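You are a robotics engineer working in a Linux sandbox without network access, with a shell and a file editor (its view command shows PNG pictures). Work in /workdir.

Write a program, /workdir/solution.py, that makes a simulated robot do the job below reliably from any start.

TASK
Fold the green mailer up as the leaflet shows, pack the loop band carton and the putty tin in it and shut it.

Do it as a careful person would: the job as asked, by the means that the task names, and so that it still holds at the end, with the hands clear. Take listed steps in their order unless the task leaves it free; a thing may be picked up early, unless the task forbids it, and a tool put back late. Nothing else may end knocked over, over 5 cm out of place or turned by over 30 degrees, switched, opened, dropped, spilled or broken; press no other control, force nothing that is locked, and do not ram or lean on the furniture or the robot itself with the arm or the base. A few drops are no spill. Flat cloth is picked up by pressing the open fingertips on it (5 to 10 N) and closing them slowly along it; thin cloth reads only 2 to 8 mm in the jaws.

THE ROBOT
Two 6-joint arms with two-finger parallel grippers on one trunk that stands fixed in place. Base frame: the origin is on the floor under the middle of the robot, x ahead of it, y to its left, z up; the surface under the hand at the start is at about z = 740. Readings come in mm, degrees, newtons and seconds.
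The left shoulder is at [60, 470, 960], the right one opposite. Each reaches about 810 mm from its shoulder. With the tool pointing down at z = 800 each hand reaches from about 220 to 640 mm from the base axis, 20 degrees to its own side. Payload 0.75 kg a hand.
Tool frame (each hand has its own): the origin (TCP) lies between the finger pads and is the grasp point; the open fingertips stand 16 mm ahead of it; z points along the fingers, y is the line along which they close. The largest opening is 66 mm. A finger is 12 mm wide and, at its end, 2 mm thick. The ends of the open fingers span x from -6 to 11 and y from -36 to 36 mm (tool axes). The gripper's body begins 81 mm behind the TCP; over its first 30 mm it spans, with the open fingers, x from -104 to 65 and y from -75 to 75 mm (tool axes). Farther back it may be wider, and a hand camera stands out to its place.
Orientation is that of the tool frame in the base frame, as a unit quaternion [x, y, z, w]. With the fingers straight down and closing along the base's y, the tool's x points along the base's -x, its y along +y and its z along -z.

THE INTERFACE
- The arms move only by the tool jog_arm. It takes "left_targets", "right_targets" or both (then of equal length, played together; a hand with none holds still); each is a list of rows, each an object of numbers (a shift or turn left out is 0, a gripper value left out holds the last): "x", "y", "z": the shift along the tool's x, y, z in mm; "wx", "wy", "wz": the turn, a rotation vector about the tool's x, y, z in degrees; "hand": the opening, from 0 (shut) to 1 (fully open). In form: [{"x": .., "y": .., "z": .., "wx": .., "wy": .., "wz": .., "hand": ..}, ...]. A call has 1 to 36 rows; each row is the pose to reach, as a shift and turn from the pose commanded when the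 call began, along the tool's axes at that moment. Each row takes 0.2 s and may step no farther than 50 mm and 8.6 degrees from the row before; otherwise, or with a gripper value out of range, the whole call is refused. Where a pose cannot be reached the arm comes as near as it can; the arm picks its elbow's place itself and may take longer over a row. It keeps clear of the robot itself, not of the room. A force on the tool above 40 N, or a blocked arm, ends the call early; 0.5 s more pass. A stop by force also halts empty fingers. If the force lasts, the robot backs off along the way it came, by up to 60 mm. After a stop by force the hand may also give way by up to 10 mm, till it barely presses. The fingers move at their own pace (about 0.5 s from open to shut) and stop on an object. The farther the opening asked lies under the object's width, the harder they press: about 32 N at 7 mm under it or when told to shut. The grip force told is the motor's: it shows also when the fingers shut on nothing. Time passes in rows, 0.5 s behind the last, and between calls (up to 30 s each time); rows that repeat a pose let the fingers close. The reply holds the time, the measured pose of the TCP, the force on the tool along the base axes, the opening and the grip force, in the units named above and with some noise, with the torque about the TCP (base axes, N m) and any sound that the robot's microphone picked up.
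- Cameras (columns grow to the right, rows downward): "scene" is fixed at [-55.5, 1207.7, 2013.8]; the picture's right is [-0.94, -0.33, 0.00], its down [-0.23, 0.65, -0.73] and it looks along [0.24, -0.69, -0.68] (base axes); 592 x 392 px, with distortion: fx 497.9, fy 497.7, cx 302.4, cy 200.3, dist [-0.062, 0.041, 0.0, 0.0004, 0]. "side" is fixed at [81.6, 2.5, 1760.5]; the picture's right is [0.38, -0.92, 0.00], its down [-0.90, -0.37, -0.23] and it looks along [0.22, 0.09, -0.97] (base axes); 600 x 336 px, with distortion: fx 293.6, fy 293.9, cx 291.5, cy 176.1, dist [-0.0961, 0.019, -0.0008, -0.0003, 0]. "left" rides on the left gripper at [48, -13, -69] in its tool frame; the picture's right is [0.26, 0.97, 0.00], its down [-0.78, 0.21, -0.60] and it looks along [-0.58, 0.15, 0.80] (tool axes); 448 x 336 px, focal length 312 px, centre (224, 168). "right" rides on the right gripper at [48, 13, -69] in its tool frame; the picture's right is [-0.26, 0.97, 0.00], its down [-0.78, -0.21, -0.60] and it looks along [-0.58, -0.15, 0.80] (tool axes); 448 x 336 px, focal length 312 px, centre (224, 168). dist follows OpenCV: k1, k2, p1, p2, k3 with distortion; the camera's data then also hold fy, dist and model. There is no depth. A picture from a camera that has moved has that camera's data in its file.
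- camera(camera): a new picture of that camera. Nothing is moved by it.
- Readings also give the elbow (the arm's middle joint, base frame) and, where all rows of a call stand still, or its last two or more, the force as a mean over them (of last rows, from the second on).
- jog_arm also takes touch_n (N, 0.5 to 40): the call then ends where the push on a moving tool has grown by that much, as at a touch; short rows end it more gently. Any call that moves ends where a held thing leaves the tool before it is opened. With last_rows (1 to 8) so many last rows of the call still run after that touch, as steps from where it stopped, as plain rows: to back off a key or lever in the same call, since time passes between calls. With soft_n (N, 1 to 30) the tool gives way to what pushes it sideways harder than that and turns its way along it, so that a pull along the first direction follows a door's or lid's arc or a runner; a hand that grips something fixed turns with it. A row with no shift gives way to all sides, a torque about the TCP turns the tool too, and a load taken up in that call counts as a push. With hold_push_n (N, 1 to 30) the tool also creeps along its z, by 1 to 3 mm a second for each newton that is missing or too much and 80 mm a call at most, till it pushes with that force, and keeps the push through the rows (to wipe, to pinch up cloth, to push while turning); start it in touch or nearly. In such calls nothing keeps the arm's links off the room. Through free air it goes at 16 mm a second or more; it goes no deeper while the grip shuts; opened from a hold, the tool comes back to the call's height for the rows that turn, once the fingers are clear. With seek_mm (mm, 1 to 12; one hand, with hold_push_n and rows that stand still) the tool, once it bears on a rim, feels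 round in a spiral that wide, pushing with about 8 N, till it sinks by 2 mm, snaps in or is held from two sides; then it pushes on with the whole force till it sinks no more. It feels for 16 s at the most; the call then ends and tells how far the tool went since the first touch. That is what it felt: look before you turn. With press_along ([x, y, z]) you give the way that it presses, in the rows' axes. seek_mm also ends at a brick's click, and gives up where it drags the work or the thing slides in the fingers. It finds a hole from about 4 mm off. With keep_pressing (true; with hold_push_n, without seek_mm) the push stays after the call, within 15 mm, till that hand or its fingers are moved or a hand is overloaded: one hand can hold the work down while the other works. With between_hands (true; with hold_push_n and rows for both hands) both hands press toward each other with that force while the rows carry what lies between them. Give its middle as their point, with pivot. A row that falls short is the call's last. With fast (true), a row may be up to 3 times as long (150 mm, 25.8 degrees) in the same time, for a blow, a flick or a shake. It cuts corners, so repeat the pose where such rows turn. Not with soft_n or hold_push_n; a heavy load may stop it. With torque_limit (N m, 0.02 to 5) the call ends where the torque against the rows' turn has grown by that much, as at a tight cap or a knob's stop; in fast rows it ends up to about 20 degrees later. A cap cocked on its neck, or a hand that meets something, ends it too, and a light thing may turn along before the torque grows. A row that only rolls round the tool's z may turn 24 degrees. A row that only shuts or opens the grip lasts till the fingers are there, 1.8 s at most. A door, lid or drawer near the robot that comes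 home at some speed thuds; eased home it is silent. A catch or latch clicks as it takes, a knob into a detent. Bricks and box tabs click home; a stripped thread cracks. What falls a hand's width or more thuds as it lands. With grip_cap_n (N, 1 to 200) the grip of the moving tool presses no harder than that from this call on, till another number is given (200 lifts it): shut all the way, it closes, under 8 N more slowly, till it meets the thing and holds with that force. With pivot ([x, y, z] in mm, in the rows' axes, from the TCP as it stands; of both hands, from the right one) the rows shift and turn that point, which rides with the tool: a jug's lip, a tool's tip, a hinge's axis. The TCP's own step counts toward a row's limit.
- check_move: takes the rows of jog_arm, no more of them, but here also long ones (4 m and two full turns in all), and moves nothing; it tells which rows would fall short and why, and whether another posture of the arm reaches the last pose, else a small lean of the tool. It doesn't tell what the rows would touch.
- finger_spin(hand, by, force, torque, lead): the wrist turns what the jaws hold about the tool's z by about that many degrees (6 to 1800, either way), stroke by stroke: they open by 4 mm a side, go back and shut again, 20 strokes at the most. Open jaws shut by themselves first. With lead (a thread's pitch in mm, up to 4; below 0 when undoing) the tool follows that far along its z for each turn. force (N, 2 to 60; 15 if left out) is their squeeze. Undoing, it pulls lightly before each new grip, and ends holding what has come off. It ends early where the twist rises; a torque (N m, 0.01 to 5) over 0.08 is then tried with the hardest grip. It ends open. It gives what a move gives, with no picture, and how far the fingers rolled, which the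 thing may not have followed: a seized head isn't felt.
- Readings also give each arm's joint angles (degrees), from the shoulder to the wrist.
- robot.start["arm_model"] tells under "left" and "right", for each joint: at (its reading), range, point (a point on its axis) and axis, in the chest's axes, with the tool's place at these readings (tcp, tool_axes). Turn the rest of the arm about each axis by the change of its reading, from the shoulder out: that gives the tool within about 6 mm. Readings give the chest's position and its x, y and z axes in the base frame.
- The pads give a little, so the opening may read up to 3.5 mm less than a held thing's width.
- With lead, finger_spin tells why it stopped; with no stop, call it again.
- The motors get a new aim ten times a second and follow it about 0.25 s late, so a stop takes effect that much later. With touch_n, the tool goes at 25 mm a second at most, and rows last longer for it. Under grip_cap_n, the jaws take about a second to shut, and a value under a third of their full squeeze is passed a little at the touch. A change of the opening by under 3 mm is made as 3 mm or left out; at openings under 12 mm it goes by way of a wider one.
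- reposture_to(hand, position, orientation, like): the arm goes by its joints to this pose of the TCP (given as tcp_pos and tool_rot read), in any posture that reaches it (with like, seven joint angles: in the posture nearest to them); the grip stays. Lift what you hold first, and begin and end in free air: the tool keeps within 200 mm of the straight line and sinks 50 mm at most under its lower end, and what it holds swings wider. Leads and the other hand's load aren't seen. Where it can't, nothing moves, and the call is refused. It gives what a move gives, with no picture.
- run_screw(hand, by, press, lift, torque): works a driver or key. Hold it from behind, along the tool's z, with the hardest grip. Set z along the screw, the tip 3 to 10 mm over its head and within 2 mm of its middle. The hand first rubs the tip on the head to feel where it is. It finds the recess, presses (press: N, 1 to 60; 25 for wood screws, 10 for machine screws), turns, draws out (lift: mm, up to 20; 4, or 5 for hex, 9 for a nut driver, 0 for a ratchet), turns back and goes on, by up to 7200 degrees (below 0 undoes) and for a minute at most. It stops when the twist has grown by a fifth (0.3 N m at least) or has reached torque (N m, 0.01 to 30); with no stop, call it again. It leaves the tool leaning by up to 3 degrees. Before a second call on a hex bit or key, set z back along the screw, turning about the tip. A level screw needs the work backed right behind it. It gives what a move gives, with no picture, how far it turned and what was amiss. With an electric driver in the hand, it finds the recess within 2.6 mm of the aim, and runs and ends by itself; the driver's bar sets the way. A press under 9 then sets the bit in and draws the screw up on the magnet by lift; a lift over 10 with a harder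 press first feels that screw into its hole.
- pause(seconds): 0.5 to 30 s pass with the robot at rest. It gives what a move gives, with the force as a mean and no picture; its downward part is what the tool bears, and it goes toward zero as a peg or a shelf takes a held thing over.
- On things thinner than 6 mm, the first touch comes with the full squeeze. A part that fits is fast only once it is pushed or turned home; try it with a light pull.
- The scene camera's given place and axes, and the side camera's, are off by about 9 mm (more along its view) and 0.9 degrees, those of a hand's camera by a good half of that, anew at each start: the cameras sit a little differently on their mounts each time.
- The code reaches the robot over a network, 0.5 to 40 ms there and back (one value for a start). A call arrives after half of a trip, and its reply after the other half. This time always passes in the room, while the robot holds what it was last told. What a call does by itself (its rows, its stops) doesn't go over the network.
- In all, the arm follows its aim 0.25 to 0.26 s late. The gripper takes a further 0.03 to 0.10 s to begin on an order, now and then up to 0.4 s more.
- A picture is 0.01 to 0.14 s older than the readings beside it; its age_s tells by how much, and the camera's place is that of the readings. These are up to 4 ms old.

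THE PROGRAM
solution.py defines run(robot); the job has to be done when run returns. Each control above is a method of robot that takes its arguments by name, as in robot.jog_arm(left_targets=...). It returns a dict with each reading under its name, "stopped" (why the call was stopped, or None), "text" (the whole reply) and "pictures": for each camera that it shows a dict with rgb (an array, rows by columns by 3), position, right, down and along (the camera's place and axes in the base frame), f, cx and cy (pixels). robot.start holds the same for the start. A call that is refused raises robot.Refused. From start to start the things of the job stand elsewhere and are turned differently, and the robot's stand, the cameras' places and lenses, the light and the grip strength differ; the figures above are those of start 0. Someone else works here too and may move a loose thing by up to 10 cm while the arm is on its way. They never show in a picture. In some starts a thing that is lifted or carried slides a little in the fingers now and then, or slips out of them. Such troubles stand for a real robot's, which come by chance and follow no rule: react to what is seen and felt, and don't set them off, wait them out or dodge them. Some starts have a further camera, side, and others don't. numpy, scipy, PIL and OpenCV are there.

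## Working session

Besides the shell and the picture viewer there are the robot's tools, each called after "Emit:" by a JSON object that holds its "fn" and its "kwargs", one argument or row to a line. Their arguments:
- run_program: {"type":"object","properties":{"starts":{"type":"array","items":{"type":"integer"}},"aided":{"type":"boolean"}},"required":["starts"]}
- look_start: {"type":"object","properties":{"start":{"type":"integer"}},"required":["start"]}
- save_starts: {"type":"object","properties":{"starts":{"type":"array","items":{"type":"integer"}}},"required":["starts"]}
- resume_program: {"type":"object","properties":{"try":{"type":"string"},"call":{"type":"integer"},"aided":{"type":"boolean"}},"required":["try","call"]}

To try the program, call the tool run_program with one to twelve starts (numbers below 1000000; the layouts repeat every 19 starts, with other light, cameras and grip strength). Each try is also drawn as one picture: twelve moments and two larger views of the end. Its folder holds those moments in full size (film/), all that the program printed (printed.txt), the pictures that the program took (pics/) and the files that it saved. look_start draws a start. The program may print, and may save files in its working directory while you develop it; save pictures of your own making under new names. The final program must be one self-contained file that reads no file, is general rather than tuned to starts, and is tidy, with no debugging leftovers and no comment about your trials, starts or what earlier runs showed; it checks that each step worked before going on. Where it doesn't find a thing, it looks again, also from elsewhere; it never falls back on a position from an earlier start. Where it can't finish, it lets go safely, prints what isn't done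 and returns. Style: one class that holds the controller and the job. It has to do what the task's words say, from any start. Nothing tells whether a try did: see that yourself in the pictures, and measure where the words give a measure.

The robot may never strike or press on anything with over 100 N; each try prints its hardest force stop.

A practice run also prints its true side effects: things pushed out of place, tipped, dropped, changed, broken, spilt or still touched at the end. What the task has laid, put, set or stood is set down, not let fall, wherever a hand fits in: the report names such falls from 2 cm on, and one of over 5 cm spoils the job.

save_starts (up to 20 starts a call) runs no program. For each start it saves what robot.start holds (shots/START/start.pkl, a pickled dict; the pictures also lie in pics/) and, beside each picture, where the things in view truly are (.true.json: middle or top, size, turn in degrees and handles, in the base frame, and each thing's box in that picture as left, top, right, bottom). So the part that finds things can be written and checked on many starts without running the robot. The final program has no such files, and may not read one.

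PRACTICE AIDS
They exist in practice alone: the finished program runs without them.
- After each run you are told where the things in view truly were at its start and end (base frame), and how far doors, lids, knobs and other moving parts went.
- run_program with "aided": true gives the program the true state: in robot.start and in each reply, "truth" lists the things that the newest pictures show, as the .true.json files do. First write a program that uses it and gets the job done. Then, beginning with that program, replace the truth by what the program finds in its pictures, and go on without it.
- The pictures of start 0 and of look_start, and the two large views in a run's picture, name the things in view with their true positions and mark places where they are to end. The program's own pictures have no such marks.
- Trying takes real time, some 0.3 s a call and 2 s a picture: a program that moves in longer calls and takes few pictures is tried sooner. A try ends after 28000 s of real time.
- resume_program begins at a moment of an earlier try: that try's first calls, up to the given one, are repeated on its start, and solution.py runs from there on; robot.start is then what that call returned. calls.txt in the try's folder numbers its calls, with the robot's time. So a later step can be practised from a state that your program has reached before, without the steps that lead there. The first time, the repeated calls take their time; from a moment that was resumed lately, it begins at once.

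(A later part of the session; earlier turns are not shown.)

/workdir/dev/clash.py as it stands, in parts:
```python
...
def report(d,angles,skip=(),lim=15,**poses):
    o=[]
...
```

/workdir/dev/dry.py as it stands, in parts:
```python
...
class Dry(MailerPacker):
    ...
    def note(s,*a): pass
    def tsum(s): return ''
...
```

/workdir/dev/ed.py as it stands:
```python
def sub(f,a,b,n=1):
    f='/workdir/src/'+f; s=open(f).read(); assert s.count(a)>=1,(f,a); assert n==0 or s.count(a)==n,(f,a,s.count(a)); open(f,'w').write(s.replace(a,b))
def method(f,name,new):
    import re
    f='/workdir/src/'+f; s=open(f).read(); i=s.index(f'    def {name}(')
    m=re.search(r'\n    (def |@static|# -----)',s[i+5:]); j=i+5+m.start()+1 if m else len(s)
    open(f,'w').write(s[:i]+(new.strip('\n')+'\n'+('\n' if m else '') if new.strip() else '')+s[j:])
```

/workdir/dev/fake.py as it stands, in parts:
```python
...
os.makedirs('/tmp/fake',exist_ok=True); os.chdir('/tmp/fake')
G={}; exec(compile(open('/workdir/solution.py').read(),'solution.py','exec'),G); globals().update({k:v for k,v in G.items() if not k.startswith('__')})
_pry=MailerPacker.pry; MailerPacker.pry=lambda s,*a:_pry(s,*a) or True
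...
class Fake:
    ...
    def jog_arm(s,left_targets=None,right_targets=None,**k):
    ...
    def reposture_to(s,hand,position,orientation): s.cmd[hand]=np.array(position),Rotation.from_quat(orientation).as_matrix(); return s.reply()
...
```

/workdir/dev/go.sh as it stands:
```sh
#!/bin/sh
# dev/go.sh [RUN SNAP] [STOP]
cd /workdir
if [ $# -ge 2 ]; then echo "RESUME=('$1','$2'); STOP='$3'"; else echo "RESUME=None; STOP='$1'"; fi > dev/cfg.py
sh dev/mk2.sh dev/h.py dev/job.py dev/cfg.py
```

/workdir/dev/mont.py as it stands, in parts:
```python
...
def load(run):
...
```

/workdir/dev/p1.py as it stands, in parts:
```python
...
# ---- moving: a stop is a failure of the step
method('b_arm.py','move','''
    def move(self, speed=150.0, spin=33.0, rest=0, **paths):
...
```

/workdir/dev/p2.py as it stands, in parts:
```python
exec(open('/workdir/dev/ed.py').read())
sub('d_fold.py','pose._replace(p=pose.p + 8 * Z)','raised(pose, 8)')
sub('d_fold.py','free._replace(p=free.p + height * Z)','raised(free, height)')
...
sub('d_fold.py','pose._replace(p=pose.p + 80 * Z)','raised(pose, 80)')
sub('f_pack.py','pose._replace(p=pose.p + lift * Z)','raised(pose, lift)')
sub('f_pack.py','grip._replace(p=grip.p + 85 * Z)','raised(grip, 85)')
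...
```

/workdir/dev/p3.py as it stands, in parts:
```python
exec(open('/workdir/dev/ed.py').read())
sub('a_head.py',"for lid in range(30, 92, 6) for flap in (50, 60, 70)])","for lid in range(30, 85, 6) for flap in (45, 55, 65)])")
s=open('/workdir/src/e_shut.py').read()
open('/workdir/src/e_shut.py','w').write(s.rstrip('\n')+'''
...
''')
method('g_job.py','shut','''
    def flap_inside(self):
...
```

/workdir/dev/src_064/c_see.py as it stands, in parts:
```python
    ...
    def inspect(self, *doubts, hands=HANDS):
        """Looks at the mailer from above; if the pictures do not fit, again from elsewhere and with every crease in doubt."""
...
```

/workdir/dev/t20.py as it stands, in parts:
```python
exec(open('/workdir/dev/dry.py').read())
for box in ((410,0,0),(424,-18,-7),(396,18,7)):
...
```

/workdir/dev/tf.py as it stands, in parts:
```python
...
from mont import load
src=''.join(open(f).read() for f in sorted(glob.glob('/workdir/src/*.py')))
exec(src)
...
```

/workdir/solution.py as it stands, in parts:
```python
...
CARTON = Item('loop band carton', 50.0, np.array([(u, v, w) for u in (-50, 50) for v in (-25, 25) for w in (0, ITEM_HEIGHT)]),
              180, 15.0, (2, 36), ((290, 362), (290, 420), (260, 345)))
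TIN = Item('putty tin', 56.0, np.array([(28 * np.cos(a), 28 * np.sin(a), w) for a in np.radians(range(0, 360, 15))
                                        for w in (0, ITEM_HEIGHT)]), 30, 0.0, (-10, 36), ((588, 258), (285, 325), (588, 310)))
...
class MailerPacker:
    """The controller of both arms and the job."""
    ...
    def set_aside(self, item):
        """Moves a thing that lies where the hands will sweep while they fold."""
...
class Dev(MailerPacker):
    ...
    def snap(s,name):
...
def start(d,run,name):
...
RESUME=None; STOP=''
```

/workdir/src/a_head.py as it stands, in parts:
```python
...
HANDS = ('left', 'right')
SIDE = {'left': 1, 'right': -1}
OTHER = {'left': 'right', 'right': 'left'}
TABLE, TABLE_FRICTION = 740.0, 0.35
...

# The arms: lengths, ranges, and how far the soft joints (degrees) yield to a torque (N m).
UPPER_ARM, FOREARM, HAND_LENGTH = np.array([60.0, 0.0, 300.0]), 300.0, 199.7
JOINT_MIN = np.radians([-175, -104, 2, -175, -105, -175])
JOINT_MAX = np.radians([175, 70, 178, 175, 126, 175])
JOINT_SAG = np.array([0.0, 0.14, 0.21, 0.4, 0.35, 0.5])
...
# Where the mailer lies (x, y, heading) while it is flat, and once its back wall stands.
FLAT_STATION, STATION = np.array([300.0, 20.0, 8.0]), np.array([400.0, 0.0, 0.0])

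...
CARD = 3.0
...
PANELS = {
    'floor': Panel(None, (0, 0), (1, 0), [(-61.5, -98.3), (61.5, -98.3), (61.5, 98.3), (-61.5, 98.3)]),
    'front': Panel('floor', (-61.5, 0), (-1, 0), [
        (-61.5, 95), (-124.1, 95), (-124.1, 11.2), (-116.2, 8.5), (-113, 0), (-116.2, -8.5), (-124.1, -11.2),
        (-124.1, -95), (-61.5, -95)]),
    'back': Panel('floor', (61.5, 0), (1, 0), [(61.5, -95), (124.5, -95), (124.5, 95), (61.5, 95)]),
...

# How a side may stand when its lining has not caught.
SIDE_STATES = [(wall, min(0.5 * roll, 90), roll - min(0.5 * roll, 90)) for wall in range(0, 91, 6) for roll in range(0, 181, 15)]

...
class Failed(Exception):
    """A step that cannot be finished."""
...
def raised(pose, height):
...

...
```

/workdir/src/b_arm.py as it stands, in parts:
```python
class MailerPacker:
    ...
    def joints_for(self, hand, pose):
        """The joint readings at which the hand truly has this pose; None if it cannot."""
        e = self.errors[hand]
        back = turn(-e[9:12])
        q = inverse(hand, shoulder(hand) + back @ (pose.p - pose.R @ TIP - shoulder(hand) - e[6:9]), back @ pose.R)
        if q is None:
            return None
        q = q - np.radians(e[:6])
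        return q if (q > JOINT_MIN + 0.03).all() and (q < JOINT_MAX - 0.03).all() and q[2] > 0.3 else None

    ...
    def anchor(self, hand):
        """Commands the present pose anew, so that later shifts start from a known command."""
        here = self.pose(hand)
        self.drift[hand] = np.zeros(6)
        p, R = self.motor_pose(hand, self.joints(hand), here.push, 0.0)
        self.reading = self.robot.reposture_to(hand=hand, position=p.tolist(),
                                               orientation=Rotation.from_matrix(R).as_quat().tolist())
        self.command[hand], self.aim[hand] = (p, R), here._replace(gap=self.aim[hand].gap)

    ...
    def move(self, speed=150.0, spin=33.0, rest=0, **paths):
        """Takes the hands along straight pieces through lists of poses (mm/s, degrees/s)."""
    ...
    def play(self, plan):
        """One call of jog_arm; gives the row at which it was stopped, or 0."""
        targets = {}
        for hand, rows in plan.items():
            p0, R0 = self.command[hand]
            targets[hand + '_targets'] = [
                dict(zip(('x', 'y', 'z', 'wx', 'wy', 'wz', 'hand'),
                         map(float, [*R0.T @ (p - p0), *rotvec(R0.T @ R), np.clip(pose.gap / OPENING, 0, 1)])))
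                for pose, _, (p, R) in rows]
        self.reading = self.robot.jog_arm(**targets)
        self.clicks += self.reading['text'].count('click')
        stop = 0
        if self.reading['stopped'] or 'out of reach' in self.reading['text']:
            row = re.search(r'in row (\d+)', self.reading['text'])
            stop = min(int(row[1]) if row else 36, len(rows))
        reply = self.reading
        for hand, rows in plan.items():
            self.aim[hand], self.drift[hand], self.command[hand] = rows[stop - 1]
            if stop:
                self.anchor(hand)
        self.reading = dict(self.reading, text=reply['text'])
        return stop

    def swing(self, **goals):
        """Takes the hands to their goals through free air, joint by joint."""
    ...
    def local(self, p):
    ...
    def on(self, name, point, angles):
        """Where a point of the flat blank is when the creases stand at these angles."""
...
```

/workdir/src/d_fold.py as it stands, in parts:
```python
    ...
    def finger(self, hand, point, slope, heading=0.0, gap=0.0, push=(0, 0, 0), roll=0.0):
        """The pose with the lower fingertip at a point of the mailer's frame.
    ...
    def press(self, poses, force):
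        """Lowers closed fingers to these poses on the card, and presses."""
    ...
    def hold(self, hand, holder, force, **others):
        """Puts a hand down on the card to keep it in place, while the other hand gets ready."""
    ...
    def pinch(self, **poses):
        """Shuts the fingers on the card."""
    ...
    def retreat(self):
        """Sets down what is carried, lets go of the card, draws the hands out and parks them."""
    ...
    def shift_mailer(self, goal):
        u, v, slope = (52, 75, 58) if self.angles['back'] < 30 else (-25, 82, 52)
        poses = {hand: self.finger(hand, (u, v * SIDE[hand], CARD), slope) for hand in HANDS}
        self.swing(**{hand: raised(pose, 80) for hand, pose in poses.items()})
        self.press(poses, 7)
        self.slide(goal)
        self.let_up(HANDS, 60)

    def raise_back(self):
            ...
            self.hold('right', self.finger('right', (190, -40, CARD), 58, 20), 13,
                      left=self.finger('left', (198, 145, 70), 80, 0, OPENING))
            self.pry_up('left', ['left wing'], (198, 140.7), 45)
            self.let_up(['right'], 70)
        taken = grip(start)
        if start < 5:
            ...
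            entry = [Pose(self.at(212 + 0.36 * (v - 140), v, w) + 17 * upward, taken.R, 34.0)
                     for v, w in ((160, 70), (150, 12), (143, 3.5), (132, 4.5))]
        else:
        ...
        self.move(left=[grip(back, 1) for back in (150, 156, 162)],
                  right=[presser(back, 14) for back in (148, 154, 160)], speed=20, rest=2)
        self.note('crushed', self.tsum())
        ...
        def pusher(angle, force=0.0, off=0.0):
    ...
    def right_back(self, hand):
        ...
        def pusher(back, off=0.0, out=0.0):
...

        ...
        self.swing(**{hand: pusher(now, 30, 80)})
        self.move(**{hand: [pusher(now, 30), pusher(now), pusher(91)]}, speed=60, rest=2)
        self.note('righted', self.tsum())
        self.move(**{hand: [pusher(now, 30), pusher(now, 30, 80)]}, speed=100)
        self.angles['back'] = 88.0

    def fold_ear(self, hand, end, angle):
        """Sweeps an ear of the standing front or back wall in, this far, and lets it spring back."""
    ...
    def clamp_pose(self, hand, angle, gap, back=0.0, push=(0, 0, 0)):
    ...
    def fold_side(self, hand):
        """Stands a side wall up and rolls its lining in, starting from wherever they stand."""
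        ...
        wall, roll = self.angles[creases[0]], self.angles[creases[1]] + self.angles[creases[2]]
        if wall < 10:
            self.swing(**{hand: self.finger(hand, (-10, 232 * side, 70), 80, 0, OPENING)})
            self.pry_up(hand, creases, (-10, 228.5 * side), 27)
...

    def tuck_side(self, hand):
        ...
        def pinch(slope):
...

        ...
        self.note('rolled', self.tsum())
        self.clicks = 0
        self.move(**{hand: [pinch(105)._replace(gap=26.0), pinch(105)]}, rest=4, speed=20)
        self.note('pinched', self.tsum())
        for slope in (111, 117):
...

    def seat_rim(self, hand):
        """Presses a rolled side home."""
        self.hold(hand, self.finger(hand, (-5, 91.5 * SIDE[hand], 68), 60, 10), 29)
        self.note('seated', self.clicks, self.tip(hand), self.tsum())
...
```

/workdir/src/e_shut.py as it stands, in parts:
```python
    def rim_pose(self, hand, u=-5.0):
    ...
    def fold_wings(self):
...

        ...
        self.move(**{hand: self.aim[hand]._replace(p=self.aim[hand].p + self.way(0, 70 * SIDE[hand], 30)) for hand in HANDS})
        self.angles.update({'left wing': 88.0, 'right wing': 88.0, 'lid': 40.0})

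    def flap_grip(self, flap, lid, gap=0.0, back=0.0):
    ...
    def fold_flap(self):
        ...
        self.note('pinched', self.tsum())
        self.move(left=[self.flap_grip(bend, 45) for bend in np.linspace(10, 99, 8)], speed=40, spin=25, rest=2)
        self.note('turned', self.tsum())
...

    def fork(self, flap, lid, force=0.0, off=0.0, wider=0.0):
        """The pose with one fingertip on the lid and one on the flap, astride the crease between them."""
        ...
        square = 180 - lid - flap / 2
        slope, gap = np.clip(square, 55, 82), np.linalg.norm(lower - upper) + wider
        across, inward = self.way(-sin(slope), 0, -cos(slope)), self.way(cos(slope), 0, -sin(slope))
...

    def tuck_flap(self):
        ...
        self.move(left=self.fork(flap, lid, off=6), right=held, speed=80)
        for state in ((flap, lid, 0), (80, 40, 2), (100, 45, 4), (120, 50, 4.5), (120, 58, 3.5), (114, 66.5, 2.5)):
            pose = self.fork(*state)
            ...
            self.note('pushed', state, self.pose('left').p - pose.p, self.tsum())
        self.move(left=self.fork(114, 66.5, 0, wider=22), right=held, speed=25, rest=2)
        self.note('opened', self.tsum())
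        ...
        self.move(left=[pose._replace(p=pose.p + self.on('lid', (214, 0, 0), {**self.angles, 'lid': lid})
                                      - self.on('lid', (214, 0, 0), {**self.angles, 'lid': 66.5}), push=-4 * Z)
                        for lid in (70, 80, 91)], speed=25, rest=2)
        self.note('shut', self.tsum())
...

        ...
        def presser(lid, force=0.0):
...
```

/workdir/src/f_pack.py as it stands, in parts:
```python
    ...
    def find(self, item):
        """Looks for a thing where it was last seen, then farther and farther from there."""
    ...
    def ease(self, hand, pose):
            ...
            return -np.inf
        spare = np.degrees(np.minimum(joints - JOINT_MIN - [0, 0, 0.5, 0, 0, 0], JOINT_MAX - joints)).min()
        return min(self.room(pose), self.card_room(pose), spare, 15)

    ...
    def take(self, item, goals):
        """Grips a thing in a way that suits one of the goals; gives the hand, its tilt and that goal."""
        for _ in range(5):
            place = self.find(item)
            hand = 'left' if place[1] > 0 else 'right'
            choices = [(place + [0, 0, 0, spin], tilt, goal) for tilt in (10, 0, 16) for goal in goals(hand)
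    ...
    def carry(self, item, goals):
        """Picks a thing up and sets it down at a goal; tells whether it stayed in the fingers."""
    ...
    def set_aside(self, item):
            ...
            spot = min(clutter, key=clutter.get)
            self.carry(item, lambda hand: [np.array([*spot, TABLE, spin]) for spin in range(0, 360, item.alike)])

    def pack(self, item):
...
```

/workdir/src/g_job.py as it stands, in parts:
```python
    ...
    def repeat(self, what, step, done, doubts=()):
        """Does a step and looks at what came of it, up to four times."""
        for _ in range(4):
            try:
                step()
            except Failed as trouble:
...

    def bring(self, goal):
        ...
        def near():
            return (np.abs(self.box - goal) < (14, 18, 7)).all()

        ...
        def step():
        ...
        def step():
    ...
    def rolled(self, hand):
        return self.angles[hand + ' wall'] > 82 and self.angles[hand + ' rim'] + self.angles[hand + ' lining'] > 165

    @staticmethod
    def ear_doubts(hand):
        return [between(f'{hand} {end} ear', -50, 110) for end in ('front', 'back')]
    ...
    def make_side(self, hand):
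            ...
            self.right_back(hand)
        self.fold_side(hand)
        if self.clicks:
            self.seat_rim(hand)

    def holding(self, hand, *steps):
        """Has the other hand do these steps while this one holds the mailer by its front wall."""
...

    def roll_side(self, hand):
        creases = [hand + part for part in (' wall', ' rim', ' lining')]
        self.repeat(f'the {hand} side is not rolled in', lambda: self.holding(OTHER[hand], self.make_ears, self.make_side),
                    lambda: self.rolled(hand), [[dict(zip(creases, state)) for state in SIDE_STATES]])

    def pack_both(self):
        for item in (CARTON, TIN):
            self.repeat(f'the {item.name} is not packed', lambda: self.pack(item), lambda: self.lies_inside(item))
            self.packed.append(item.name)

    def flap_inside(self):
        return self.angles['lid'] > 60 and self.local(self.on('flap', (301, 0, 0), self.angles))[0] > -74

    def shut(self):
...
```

```bash
cd /workdir; cp -r src dev/src_065; cat > dev/e40.py <<'E'
exec(open('/workdir/dev/ed.py').read())
sub('a_head.py',"np.array([300.0, 20.0, 8.0])","np.array([295.0, 20.0, 11.0])")
sub('a_head.py',"""# How a side may stand when its lining has not caught.
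SIDE_STATES = [(wall, min(0.5 * roll, 90), roll - min(0.5 * roll, 90)) for wall in range(0, 91, 6) for roll in range(0, 181, 15)]""",
"""# How a side may stand (wall, rim, lining): rolled in, or sprung back.
SIDE_STATES = [(90, 88, 92)] + [(wall, roll / 2, roll / 2) for wall in range(0, 73, 6) for roll in range(0, 151, 15)]""")
sub('b_arm.py',"""        return q if (q > JOINT_MIN + 0.03).all() and (q < JOINT_MAX - 0.03).all() and q[2] > 0.3 else None""",
"""        return q if (q > JOINT_MIN).all() and (q < JOINT_MAX).all() else None""")
sub('a_head.py',"""# The arms: lengths, ranges, and how far the soft joints (degrees) yield to a torque (N m).""",
"""# The arms: lengths, the joint ranges that are used, and how far the soft joints (degrees) yield to a torque (N m).""")
sub('a_head.py',"np.radians([-175, -104, 2, -175, -105, -175])","np.radians([-173, -102, 17, -173, 4, -173])")
sub('a_head.py',"np.radians([175, 70, 178, 175, 126, 175])","np.radians([173, 68, 176, 173, 124, 173])")
sub('f_pack.py',"np.minimum(joints - JOINT_MIN - [0, 0, 0.5, 0, 0, 0], JOINT_MAX - joints)","np.minimum(joints - JOINT_MIN - [0, 0, 0.2, 0, 0, 0], JOINT_MAX - joints)")
sub('b_arm.py','''    @staticmethod
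    def loads(''','''    def order(self, control, **arguments):
        try:
            self.reading = getattr(self.robot, control)(**arguments)
        except self.robot.Refused as refusal:
            raise Failed(f'the robot refused a move: {refusal}') from refusal

    def wait(self, seconds):
        self.order('pause', seconds=seconds)

    @staticmethod
    def loads(''')
sub('b_arm.py','''        self.reading = self.robot.reposture_to(hand=hand, position=p.tolist(),
                                               orientation=Rotation.from_matrix(R).as_quat().tolist())''',
'''        self.order('reposture_to', hand=hand, position=p.tolist(), orientation=Rotation.from_matrix(R).as_quat().tolist())''')
sub('b_arm.py',"self.reading = self.robot.jog_arm(**targets)","self.order('jog_arm', **targets)")
import re
for f in ('d_fold.py','e_shut.py'):
    s=open('src/'+f).read(); s=re.sub(r'self\.reading = self\.robot\.pause\(seconds=(\d+)\)',r'self.wait(\1)',s); open('src/'+f,'w').write(s)
sub('d_fold.py','''        u, v, slope = (52, 75, 58) if self.angles['back'] < 30 else (-25, 82, 52)
        poses = {hand: self.finger(hand, (u, v * SIDE[hand], CARD), slope) for hand in HANDS}''',
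'''        u, v, slope, heading = (52, 75, 68, -22) if self.angles['back'] < 30 else (-25, 82, 52, 8)
        poses = {hand: self.finger(hand, (u, v * SIDE[hand], CARD), slope, heading) for hand in HANDS}''')
sub('d_fold.py',"self.press(poses, 7)","self.press(poses, 11)")
sub('d_fold.py',"((160, 70), (150, 12)","((160, 45), (150, 12)")
sub('d_fold.py',"right=[presser(back, 14) for back in (148, 154, 160)]","right=[presser(back, 12) for back in (148, 154, 160)]")
sub('d_fold.py',"pusher(now), pusher(91)]","pusher(now), pusher(87.5)]")
sub('d_fold.py',"self.angles['back'] = 88.0\n\n    def fold_ear","self.angles['back'] = 87.0\n\n    def fold_ear")
sub('d_fold.py','''        if wall < 10:
            self.swing(**{hand: self.finger(hand, (-10, 232''','''        if wall > 80:
            roll = 90
        if wall < 10:
            self.swing(**{hand: self.finger(hand, (-10, 232''')
sub('d_fold.py','''        self.clicks = 0
        self.move(**{hand: [pinch(105)''','''        self.move(**{hand: [pinch(105)''')
sub('d_fold.py',"self.hold(hand, self.finger(hand, (-5, 91.5 * SIDE[hand], 68), 60, 10), 29)","self.hold(hand, self.finger(hand, (-5, 90.5 * SIDE[hand], 68), 75, 90, roll=180), 29)")
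sub('e_shut.py',"def fork(self, flap, lid, force=0.0, off=0.0, wider=0.0):","def fork(self, flap, lid, force=0.0, off=0.0, wider=0.0, least_slope=55):")
sub('e_shut.py',"np.clip(square, 55, 82)","np.clip(square, least_slope, 82)")
sub('e_shut.py',"(114, 66.5, 2.5)):","(114, 66, 2.5), (110, 72, 2.5)):")
sub('e_shut.py',"self.fork(114, 66.5, 0, wider=22)","self.fork(110, 72, wider=22, least_slope=68)")
sub('e_shut.py',"{**self.angles, 'lid': 66.5}","{**self.angles, 'lid': 72}")
sub('e_shut.py',"for lid in (70, 80, 91)]","for lid in (75, 82, 91)]")
sub('e_shut.py','''        self.move(left=[self.flap_grip(bend, 45) for bend in np.linspace(10, 99, 8)], speed=40, spin=25, rest=2)''',
'''        self.move(left=[self.flap_grip(bend, 45 if lid < 52 else 22) for bend in np.linspace(10, 99, 8)], speed=40, spin=25, rest=2)''')
sub('b_arm.py',"        self.clicks = 0\n","        self.clicks = 0\n        self.unsure = []\n")
method('g_job.py','repeat','''
    def attempt(self, step):
        """Does a step; if it goes wrong, lets go and draws the hands back."""
        try:
            step()
        except Failed as trouble:
            self.note('TROUBLE', trouble, self.tsum())
            self.retreat()

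    def repeat(self, what, step, done, doubts=()):
        """Does a step and looks at what came of it, up to four times."""
        for _ in range(4):
            self.attempt(step)
            self.inspect(*doubts)
            if done():
                return
            self.note('AGAIN', what)
        raise Failed(what)
''')
sub('g_job.py',"(14, 18, 7)","(15, 20, 6)")
sub('g_job.py',"self.angles[hand + ' wall'] > 82 and self.angles[hand + ' rim'] + self.angles[hand + ' lining'] > 165",
 "self.angles[hand + ' wall'] > 80 and self.angles[hand + ' rim'] + self.angles[hand + ' lining'] > 140")
sub('g_job.py','''        self.fold_side(hand)
        if self.clicks:
            self.seat_rim(hand)''','''        if not self.rolled(hand):
            self.clicks = 0
        self.fold_side(hand)
        self.seat_rim(hand)''')
method('g_job.py','roll_side','''
    def roll_side(self, hand):
        """Rolls a side in till it stands and both its tabs have clicked."""
        creases = [hand + part for part in (' wall', ' rim', ' lining')]
        try:
            self.repeat(f'the {hand} side is not rolled in', lambda: self.holding(OTHER[hand], self.make_ears, self.make_side),
                        lambda: self.rolled(hand) and self.clicks >= 2, [[dict(zip(creases, state)) for state in SIDE_STATES]])
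        except Failed:
            if not self.rolled(hand):
                raise
            print(f'The {hand} side stands, but its tabs were not heard to click home.')
''')
sub('b_arm.py',"        self.unsure = []\n","")
sub('f_pack.py','''        for _ in range(4):
            place = self.find(item)
            x, y, _''','''        for _ in range(5):
            place = self.find(item)
            x, y, _''')
sub('f_pack.py','''            self.carry(item, lambda hand: [np.array([*spot, TABLE, spin]) for spin in range(0, 360, item.alike)])
''','''            goals = [np.array([*spot, TABLE, spin]) for spin in range(0, 360, item.alike)]
            self.attempt(lambda: self.carry(item, lambda hand: goals))
        raise Failed(f'the {item.name} could not be moved out of the way')
''')
E
python3 dev/e40.py; cat > dev/t21.py <<'E'
exec(open('/workdir/dev/dry.py').read())
full={n:90 for n in PANELS if n not in('floor','lid','flap') and 'wing' not in n}
for box in ((400,0,0),(410,12,5),(390,-12,-5)):
  d=Dry(box,{**full,'back':87,'front':87})
  for h in HANDS:
    for lift in (0,70):
        p=raised(d.finger(h,(-5,90.5*SIDE[h],68),75,90,roll=180),lift)
        print(box,h,report(d,d.angles,(h+' rim',h+' lining',h+' wall'),15,**{h:p,OTHER[h]:d.clamp_pose(OTHER[h],87,0)}))
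  d.angles.update({'left wing':88,'right wing':88})
  for a in ((110,72,2.5),(110,72,0,0,22,68)):
    p=d.fork(*a); an={**d.angles,'lid':72,'flap':110}
    print('fork',d.local(p.p),p.gap,report(d,an,('lid','flap'),15,left=p,right=d.rim_pose('right')))
  q=p._replace(p=p.p+d.on('lid',(214,0,0),{**an,'lid':91})-d.on('lid',(214,0,0),an))
  print('shut',report(d,{**an,'lid':91,'flap':90},('lid','flap'),15,left=q,right=d.rim_pose('right')))
E
python3 dev/t21.py
```

```text
(400, 0, 0) left l 87,-16,50,-27  | r 113,78,25,-114 finger/front:0 finger/right lining:5 finger/right rim:5 | hh 29 housing/housing
(400, 0, 0) left l 83,-14,60,-30  | r 113,78,25,-114 finger/front:0 finger/right lining:5 finger/right rim:5 | hh 44 housing/housing
(400, 0, 0) right r 87,-16,50,-27  | l 113,78,25,-114 finger/front:0 finger/left lining:5 finger/left rim:5 | hh 29 housing/housing
(400, 0, 0) right r 83,-14,60,-30  | l 113,78,25,-114 finger/front:0 finger/left lining:5 finger/left rim:5 | hh 44 housing/housing
fork [-33.8 -30.   87. ] 38.04177951177714 l 91,-50,26,9  | r 110,70,28,-13 finger/right wing:8 finger/right wall:13 finger/right rim:14 | hh 63 housing/cam
fork [-46.1 -30.   86.6] 60.04177951177714 l 87,-16,29,-20  | r 110,70,28,-13 finger/right wing:8 finger/right wall:13 finger/right rim:14 | hh 54 housing/rail
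shut l 88,-19,25,-16  | r 110,70,28,-13 finger/right wall:13 finger/right rim:14 | hh 50 housing/cam
(410, 12, 5) left l 88,-16,51,-22  | r 107,69,31,-111 finger/front:0 finger/right lining:5 finger/right rim:5 | hh 29 housing/housing
(410, 12, 5) left l 84,-15,61,-25  | r 107,69,31,-111 finger/front:0 finger/right lining:5 finger/right rim:5 | hh 44 housing/housing
(410, 12, 5) right r 82,-14,51,-34  | l 115,83,22,-116 finger/front:0 finger/left lining:5 finger/left rim:5 | hh 29 housing/housing
(410, 12, 5) right r 78,-13,61,-37  | l 115,83,22,-116 finger/front:0 finger/left lining:5 finger/left rim:5 | hh 44 housing/housing
fork [-33.8 -30.   87. ] 38.04177951177717 l 90,-51,29,13  | r 102,62,33,-9 finger/right wing:8 finger/right wall:13 finger/right rim:14 | hh 63 housing/cam
fork [-46.1 -30.   86.6] 60.04177951177717 l 86,-20,31,-13  | r 102,62,33,-9 finger/right wing:8 finger/right wall:13 finger/right rim:14 | hh 54 housing/rail
shut l 88,-23,27,-9  | r 102,62,33,-9 finger/right wall:13 finger/right rim:14 | hh 50 housing/cam
(390, -12, -5) left l 86,-15,50,-32  | r 118,89,21,-120 finger/front:0 finger/right lining:5 finger/right rim:5 | hh 29 housing/housing
(390, -12, -5) left l 82,-13,60,-35  | r 118,89,21,-120 finger/front:0 finger/right lining:5 finger/right rim:5 | hh 44 housing/housing
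(390, -12, -5) right r 92,-17,50,-19  | l 110,73,29,-114 finger/front:0 finger/left lining:5 finger/left rim:5 | hh 29 housing/housing
(390, -12, -5) right r 88,-15,60,-23  | l 110,73,29,-114 finger/front:0 finger/left lining:5 finger/left rim:5 | hh 44 housing/housing
fork [-33.8 -30.   87. ] 38.04177951177712 l 92,-48,23,4  | r 117,80,23,-18 finger/right wing:8 finger/right wall:13 finger/right rim:14 | hh 63 housing/cam
fork [-46.1 -30.   86.6] 60.04177951177712 l 87,-12,28,-27  | r 117,80,23,-18 finger/right wing:8 finger/right wall:13 finger/right rim:14 | hh 54 housing/rail
shut l 89,-15,24,-23  | r 117,80,23,-18 finger/right wall:13 finger/right rim:14 | hh 50 housing/cam
```

```bash
cd /workdir; cat > dev/e41.py <<'E'
exec(open('/workdir/dev/ed.py').read())
method('g_job.py','stages','''
    def clear_place(self):
        for item in (CARTON, TIN):
            self.set_aside(item)

    def stages(self):
        return [('find the mailer', self.survey),
                ('make room for folding', self.clear_place),
                ('stand the back wall up', self.make_back),
                ('stand the front wall up', self.make_front),
                ('fold the left ears in', self.make_left_ears),
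                ('fold the right ears in and roll the right side in', lambda: self.roll_side('right')),
                ('roll the left side in', lambda: self.roll_side('left')),
                ('pack the carton and the tin', self.pack_both),
                ('shut the lid', self.shut),
                ('take the hands away', self.park)]

    def give_up(self):
        """Lets go and draws back; if the hands cannot get away, at least opens them."""
        try:
            self.retreat()
        except Failed:
            for hand in HANDS:
                if not self.load or self.load[0] != hand:
                    self.robot.jog_arm(**{hand + '_targets': [{'hand': 0.6}] * 3})

    def work(self):
        stages = self.stages()
        for k, (_, stage) in enumerate(stages):
            try:
                stage()
            except Failed as trouble:
                self.give_up()
                print(f'Stopped: {trouble}. Not done: {"; ".join(what for what, _ in stages[k:])}.')
                return
        print('The mailer is folded, packed and shut.')


def run(robot):
    MailerPacker(robot).work()
''')
E
python3 dev/e41.py; cat > dev/job.py <<'E'
NAMES='cal aside back front ears right left packed shut end'.split()
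def main(d):
    d.hide=(); first=0
    if RESUME: start(d,*RESUME); first=NAMES.index(RESUME[1])+1
    for name,(_,step) in list(zip(NAMES,d.stages()))[first:]:
        d.tag=name
        try: step()
        except Failed as t:
            d.note('GAVE UP',t); d.give_up(); return
        d.snap(name)
        if name=='cal': d.tsum(); d.off=0 if d.tbox is None else d.box-d.tbox
        if name==STOP: break
E
cat > dev/final.py <<'E'
"""builds the final solution from src: drops the development notes"""
import glob,re,sys,ast
s=''.join(open(f).read() for f in sorted(glob.glob('/workdir/src/*.py')))
s=''.join(l for l in s.splitlines(True) if not re.match(r'\s*self\.(note|located|shot)\(',l))
s=re.sub(r'\n\n\n(    \S)',r'\n\n\1',s)
s=s.replace("except Failed as trouble:\n            self.retreat()","except Failed:\n            self.retreat()")
assert not re.search(r'tsum|titem|\.note|\.shot',s); ast.parse(s)
open(sys.argv[1] if len(sys.argv)>1 else '/workdir/solution.py','w').write(s)
print(len(s.splitlines()),'lines; longest',max(map(len,s.splitlines())))
E
python3 dev/final.py /tmp/f.py; python3 -m pyflakes /tmp/f.py 2>&1 | head; sh dev/go.sh; timeout 500 python3 dev/fake.py 12 6 | cut -c1-150
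```

```text
1731 lines; longest 137
python3.13: No module named pyflakes
calls 351 pics 64 sim s 736 cpu 52
350 LOC 403,5,0 d  sh 0.85 FW=88(0) BW=84(0) L=88(0) TF=93(0) LFE=91(0) LBE=90(0) LOW=87(0) LWT=88(0) LIW=92(0) LLW=88(0) RFE=90(0) RBE=90(0) ROW=85(0
350 SNAP shut
351 SNAP end
```

Emit:
{"fn": "run_program", "kwargs": {
  "starts": [2,4,5,6,8,10,12,13,15,16,17,18],
  "aided": true
}}

```text
start 2: the program ran to its end; ended at 931 s after 433 calls; force stops 0; side effects: none; picture: runs/066_start2/film.png
truly, at the start (base frame, mm): green mailer middle [350.0, 25.0, 741.0], turned -124.0 degrees; loop band carton middle [395.0, 333.0, 749.0], turned 117.0 degrees; green mailer inside top [353.0, 22.0, 743.0], turned -124.0 degrees; putty tin middle [337.0, -236.0, 749.0], turned -42.0 degrees; green mailer left front ear middle [343.0, 177.0, 741.0], turned to -0.0 degrees (shut 90.0, open 0.0); green mailer left outer wall middle [423.0, 132.0, 741.0], turned to 0.0 degrees (shut 90.0, open 0.0); green mailer left wall top middle [443.0, 161.0, 741.0], turned to 0.0 degrees (shut 90.0, open 0.0); green mailer left inner wall middle [462.0, 189.0, 741.0], turned to 0.0 degrees (shut 90.0, open 0.0); green mailer front wall middle [273.0, 77.0, 741.0], turned to 0.0 degrees (shut 90.0, open 0.0); green mailer right back ear middle [357.0, -128.0, 741.0], turned to 0.0 degrees (shut 90.0, open 0.0); green mailer left back ear middle [495.0, 74.0, 741.0], turned to 0.0 degrees (shut 90.0, open 0.0); green mailer right outer wall middle [277.0, -83.0, 741.0], turned to 0.0 degrees (shut 90.0, open 0.0); green mailer right wall top middle [257.0, -112.0, 741.0], turned to 0.0 degrees (shut 90.0, open 0.0); green mailer right inner wall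 middle [238.0, -140.0, 741.0], turned to 0.0 degrees (shut 90.0, open 0.0); green mailer back wall middle [427.0, -28.0, 741.0], turned to -0.0 degrees (shut 90.0, open 0.0); green mailer right lid wing middle [441.0, -171.0, 741.0], turned to 0.0 degrees (shut 90.0, open 0.0)
truly, at the end (base frame, mm): green mailer middle [405.0, 0.0, 741.0], turned -93.0 degrees; loop band carton middle [411.0, 37.0, 752.0], turned -3.0 degrees; green mailer inside top [409.0, 0.0, 743.0], turned -93.0 degrees; putty tin middle [393.0, -34.0, 752.0], turned -76.0 degrees; thumb nut middle [450.0, 425.0, 747.0], turned 180.0 degrees; thumb nut middle [510.0, 425.0, 747.0], turned 180.0 degrees; thumb nut middle [510.0, 485.0, 747.0], turned 180.0 degrees; cover rail middle [480.0, 554.0, 744.0], turned 0.0 degrees; cover rail middle [480.0, 610.0, 744.0], turned 0.0 degrees; green mailer right wall top middle [400.0, -95.0, 805.0], turned to 89.6 degrees (shut 90.0, open 0.0); green mailer left wall top middle [409.0, 95.0, 805.0], turned to 90.3 degrees (shut 90.0, open 0.0); green mailer right outer wall middle [400.0, -98.0, 773.0], turned to 89.6 degrees (shut 90.0, open 0.0); green mailer right front ear middle [366.0, -93.0, 772.0], turned to 89.5 degrees (shut 90.0, open 0.0); green mailer left front ear middle [375.0, 97.0, 772.0], turned to 89.5 degrees (shut 90.0, open 0.0); green mailer left outer wall middle [409.0, 98.0, 773.0], turned to 89.6 degrees (shut 90.0, open 0.0); green mailer right inner wall middle [400.0, -91.0, 774.0], turned to 89.9 degrees (shut 90.0, open 0.0)
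truly, parts that move: green mailer left front ear turns from 90 (shut) to 0 (open) degrees: -0 at the start, -53.4 to 141.8 on the way, 89.5 at the end; green mailer left outer wall turns from 90 (shut) to 0 (open) degrees: 0 at the start, -0.2 to 90.4 on the way, 89.6 at the end; green mailer left wall top turns from 90 (shut) to 0 (open) degrees: 0 at the start, 0 to 97 on the way, 90.3 at the end; green mailer left inner wall turns from 90 (shut) to 0 (open) degrees: 0 at the start, -0.1 to 110.9 on the way, 89.1 at the end; green mailer front wall turns from 90 (shut) to 0 (open) degrees: 0 at the start, 0 to 153.4 on the way, 89.3 at the end; green mailer right back ear turns from 90 (shut) to 0 (open) degrees: 0 at the start, -55 to 147.6 on the way, 89.6 at the end; green mailer left back ear turns from 90 (shut) to 0 (open) degrees: 0 at the start, -55 to 144.1 on the way, 89.6 at the end; green mailer right outer wall turns from 90 (shut) to 0 (open) degrees: 0 at the start, -0.1 to 90.4 on the way, 89.6 at the end

start 4: the program ran to its end; ended at 260 s after 168 calls; force stops 0; side effects: none; picture: runs/066_start4/film.png
truly, at the start (base frame, mm): green mailer middle [273.0, 41.0, 741.0], turned -88.0 degrees; loop band carton middle [268.0, 416.0, 749.0], turned 51.0 degrees; green mailer inside top [277.0, 41.0, 743.0], turned -88.0 degrees; putty tin middle [453.0, -277.0, 749.0], turned -178.0 degrees; green mailer right back ear middle [369.0, -78.0, 741.0], turned to 0.0 degrees (shut 90.0, open 0.0); green mailer right wall top middle [279.0, -124.0, 741.0], turned to 0.0 degrees (shut 90.0, open 0.0); green mailer right outer wall middle [278.0, -89.0, 741.0], turned to 0.0 degrees (shut 90.0, open 0.0); green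 mailer right inner wall middle [280.0, -158.0, 741.0], turned to 0.0 degrees (shut 90.0, open 0.0); green mailer right lid wing middle [462.0, -63.0, 741.0], turned to 0.0 degrees (shut 90.0, open 0.0); green mailer right front ear middle [186.0, -85.0, 741.0], turned to -0.0 degrees (shut 90.0, open 0.0); green mailer left inner wall middle [266.0, 240.0, 741.0], turned to 0.0 degrees (shut 90.0, open 0.0); green mailer left wall top middle [267.0, 206.0, 741.0], turned to 0.0 degrees (shut 90.0, open 0.0); green mailer left back ear middle [360.0, 166.0, 741.0], turned to 0.0 degrees (shut 90.0, open 0.0); green mailer back wall middle [366.0, 44.0, 741.0], turned to -0.0 degrees (shut 90.0, open 0.0); green mailer left outer wall middle [268.0, 171.0, 741.0], turned to 0.0 degrees (shut 90.0, open 0.0); green mailer left lid wing middle [454.0, 158.0, 741.0], turned to 0.0 degrees (shut 90.0, open 0.0)
truly, at the end (base frame, mm): green mailer middle [273.0, 41.0, 741.0], turned -88.0 degrees; loop band carton middle [268.0, 416.0, 749.0], turned 51.0 degrees; green mailer inside top [277.0, 41.0, 743.0], turned -88.0 degrees; putty tin middle [453.0, -277.0, 749.0], turned -178.0 degrees; thumb nut middle [400.0, 475.0, 747.0], turned 180.0 degrees; thumb nut middle [460.0, 475.0, 747.0], turned 180.0 degrees; thumb nut middle [400.0, 535.0, 747.0], turned 180.0 degrees; thumb nut middle [460.0, 535.0, 747.0], turned 180.0 degrees; green mailer left inner wall middle [266.0, 240.0, 741.0], turned to 0.0 degrees (shut 90.0, open 0.0); green mailer left wall top middle [267.0, 206.0, 741.0], turned to 0.0 degrees (shut 90.0, open 0.0); cover rail middle [430.0, 604.0, 744.0], turned 0.0 degrees; green mailer left back ear middle [360.0, 166.0, 741.0], turned to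 0.0 degrees (shut 90.0, open 0.0); green mailer left outer wall middle [268.0, 171.0, 741.0], turned to 0.0 degrees (shut 90.0, open 0.0); green mailer right inner wall middle [280.0, -158.0, 741.0], turned to 0.0 degrees (shut 90.0, open 0.0); green mailer left lid wing middle [454.0, 158.0, 741.0], turned to 0.0 degrees (shut 90.0, open 0.0); cover rail middle [430.0, 660.0, 744.0], turned 0.0 degrees
truly, parts that move: green mailer right back ear turns from 90 (shut) to 0 (open) degrees: 0 at the start, 0 to 0 on the way, 0 at the end; green mailer right wall top turns from 90 (shut) to 0 (open) degrees: 0 at the start, 0 to 0 on the way, 0 at the end; green mailer right outer wall turns from 90 (shut) to 0 (open) degrees: 0 at the start, 0 to 0 on the way, 0 at the end; green mailer right inner wall turns from 90 (shut) to 0 (open) degrees: 0 at the start, 0 to 0 on the way, 0 at the end; green mailer right lid wing turns from 90 (shut) to 0 (open) degrees: 0 at the start, 0 to 0 on the way, 0 at the end; green mailer right front ear turns from 90 (shut) to 0 (open) degrees: -0 at the start, -0 to -0 on the way, -0 at the end; green mailer left inner wall turns from 90 (shut) to 0 (open) degrees: 0 at the start, 0 to 0 on the way, 0 at the end; green mailer left wall top turns from 90 (shut) to 0 (open) degrees: 0 at the start, 0 to 0 on the way, 0 at the end

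start 5: the program ran to its end; ended at 802 s after 392 calls; force stops 3, the hardest at 40 N; side effects: none; picture: runs/066_start5/film.png
truly, at the start (base frame, mm): green mailer middle [325.0, 42.0, 741.0], turned -124.0 degrees; loop band carton middle [378.0, 310.0, 749.0], turned 173.0 degrees; green mailer inside top [328.0, 40.0, 743.0], turned -124.0 degrees; putty tin middle [369.0, -231.0, 749.0], turned 46.0 degrees; green mailer left front ear middle [316.0, 194.0, 741.0], turned to -0.0 degrees (shut 90.0, open 0.0); green mailer left wall top middle [416.0, 179.0, 741.0], turned to 0.0 degrees (shut 90.0, open 0.0); green mailer left outer wall middle [396.0, 150.0, 741.0], turned to 0.0 degrees (shut 90.0, open 0.0); green mailer left inner wall middle [435.0, 208.0, 741.0], turned to 0.0 degrees (shut 90.0, open 0.0); green mailer left back ear middle [469.0, 93.0, 741.0], turned to 0.0 degrees (shut 90.0, open 0.0); green mailer front wall middle [247.0, 93.0, 741.0], turned to 0.0 degrees (shut 90.0, open 0.0); green mailer right outer wall middle [253.0, -67.0, 741.0], turned to 0.0 degrees (shut 90.0, open 0.0); green mailer right wall top middle [233.0, -96.0, 741.0], turned to 0.0 degrees (shut 90.0, open 0.0); green mailer right back ear middle [333.0, -111.0, 741.0], turned to 0.0 degrees (shut 90.0, open 0.0); green mailer right inner wall middle [214.0, -124.0, 741.0], turned to 0.0 degrees (shut 90.0, open 0.0); green mailer right front ear middle [180.0, -10.0, 741.0], turned to -0.0 degrees (shut 90.0, open 0.0); green mailer back wall middle [402.0, -10.0, 741.0], turned to -0.0 degrees (shut 90.0, open 0.0)
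truly, at the end (base frame, mm): green mailer middle [408.0, 8.0, 741.0], turned -89.0 degrees; loop band carton middle [294.0, 425.0, 749.0], turned -180.0 degrees; green mailer inside top [412.0, 8.0, 743.0], turned -89.0 degrees; putty tin middle [599.0, -256.0, 749.0], turned 29.0 degrees; thumb nut middle [450.0, 475.0, 747.0], turned 180.0 degrees; thumb nut middle [450.0, 535.0, 747.0], turned 180.0 degrees; thumb nut middle [510.0, 475.0, 747.0], turned 180.0 degrees; thumb nut middle [510.0, 535.0, 747.0], turned 180.0 degrees; green mailer left inner wall middle [405.0, 207.0, 742.0], turned to -0.1 degrees (shut 90.0, open 0.0); green mailer right wall top middle [410.0, -131.0, 794.0], turned to 29.2 degrees (shut 90.0, open 0.0); cover rail middle [480.0, 604.0, 744.0], turned 0.0 degrees; green mailer left wall top middle [406.0, 172.0, 742.0], turned to -0.1 degrees (shut 90.0, open 0.0); green mailer left lid wing middle [493.0, 119.0, 851.0], turned to -7.2 degrees (shut 90.0, open 0.0); green mailer right inner wall middle [410.0, -105.0, 813.0], turned to 68.1 degrees (shut 90.0, open 0.0); green mailer right lid wing middle [486.0, -101.0, 849.0], turned to 18.0 degrees (shut 90.0, open 0.0); green mailer left outer wall middle [406.0, 138.0, 742.0], turned to 0.2 degrees (shut 90.0, open 0.0)
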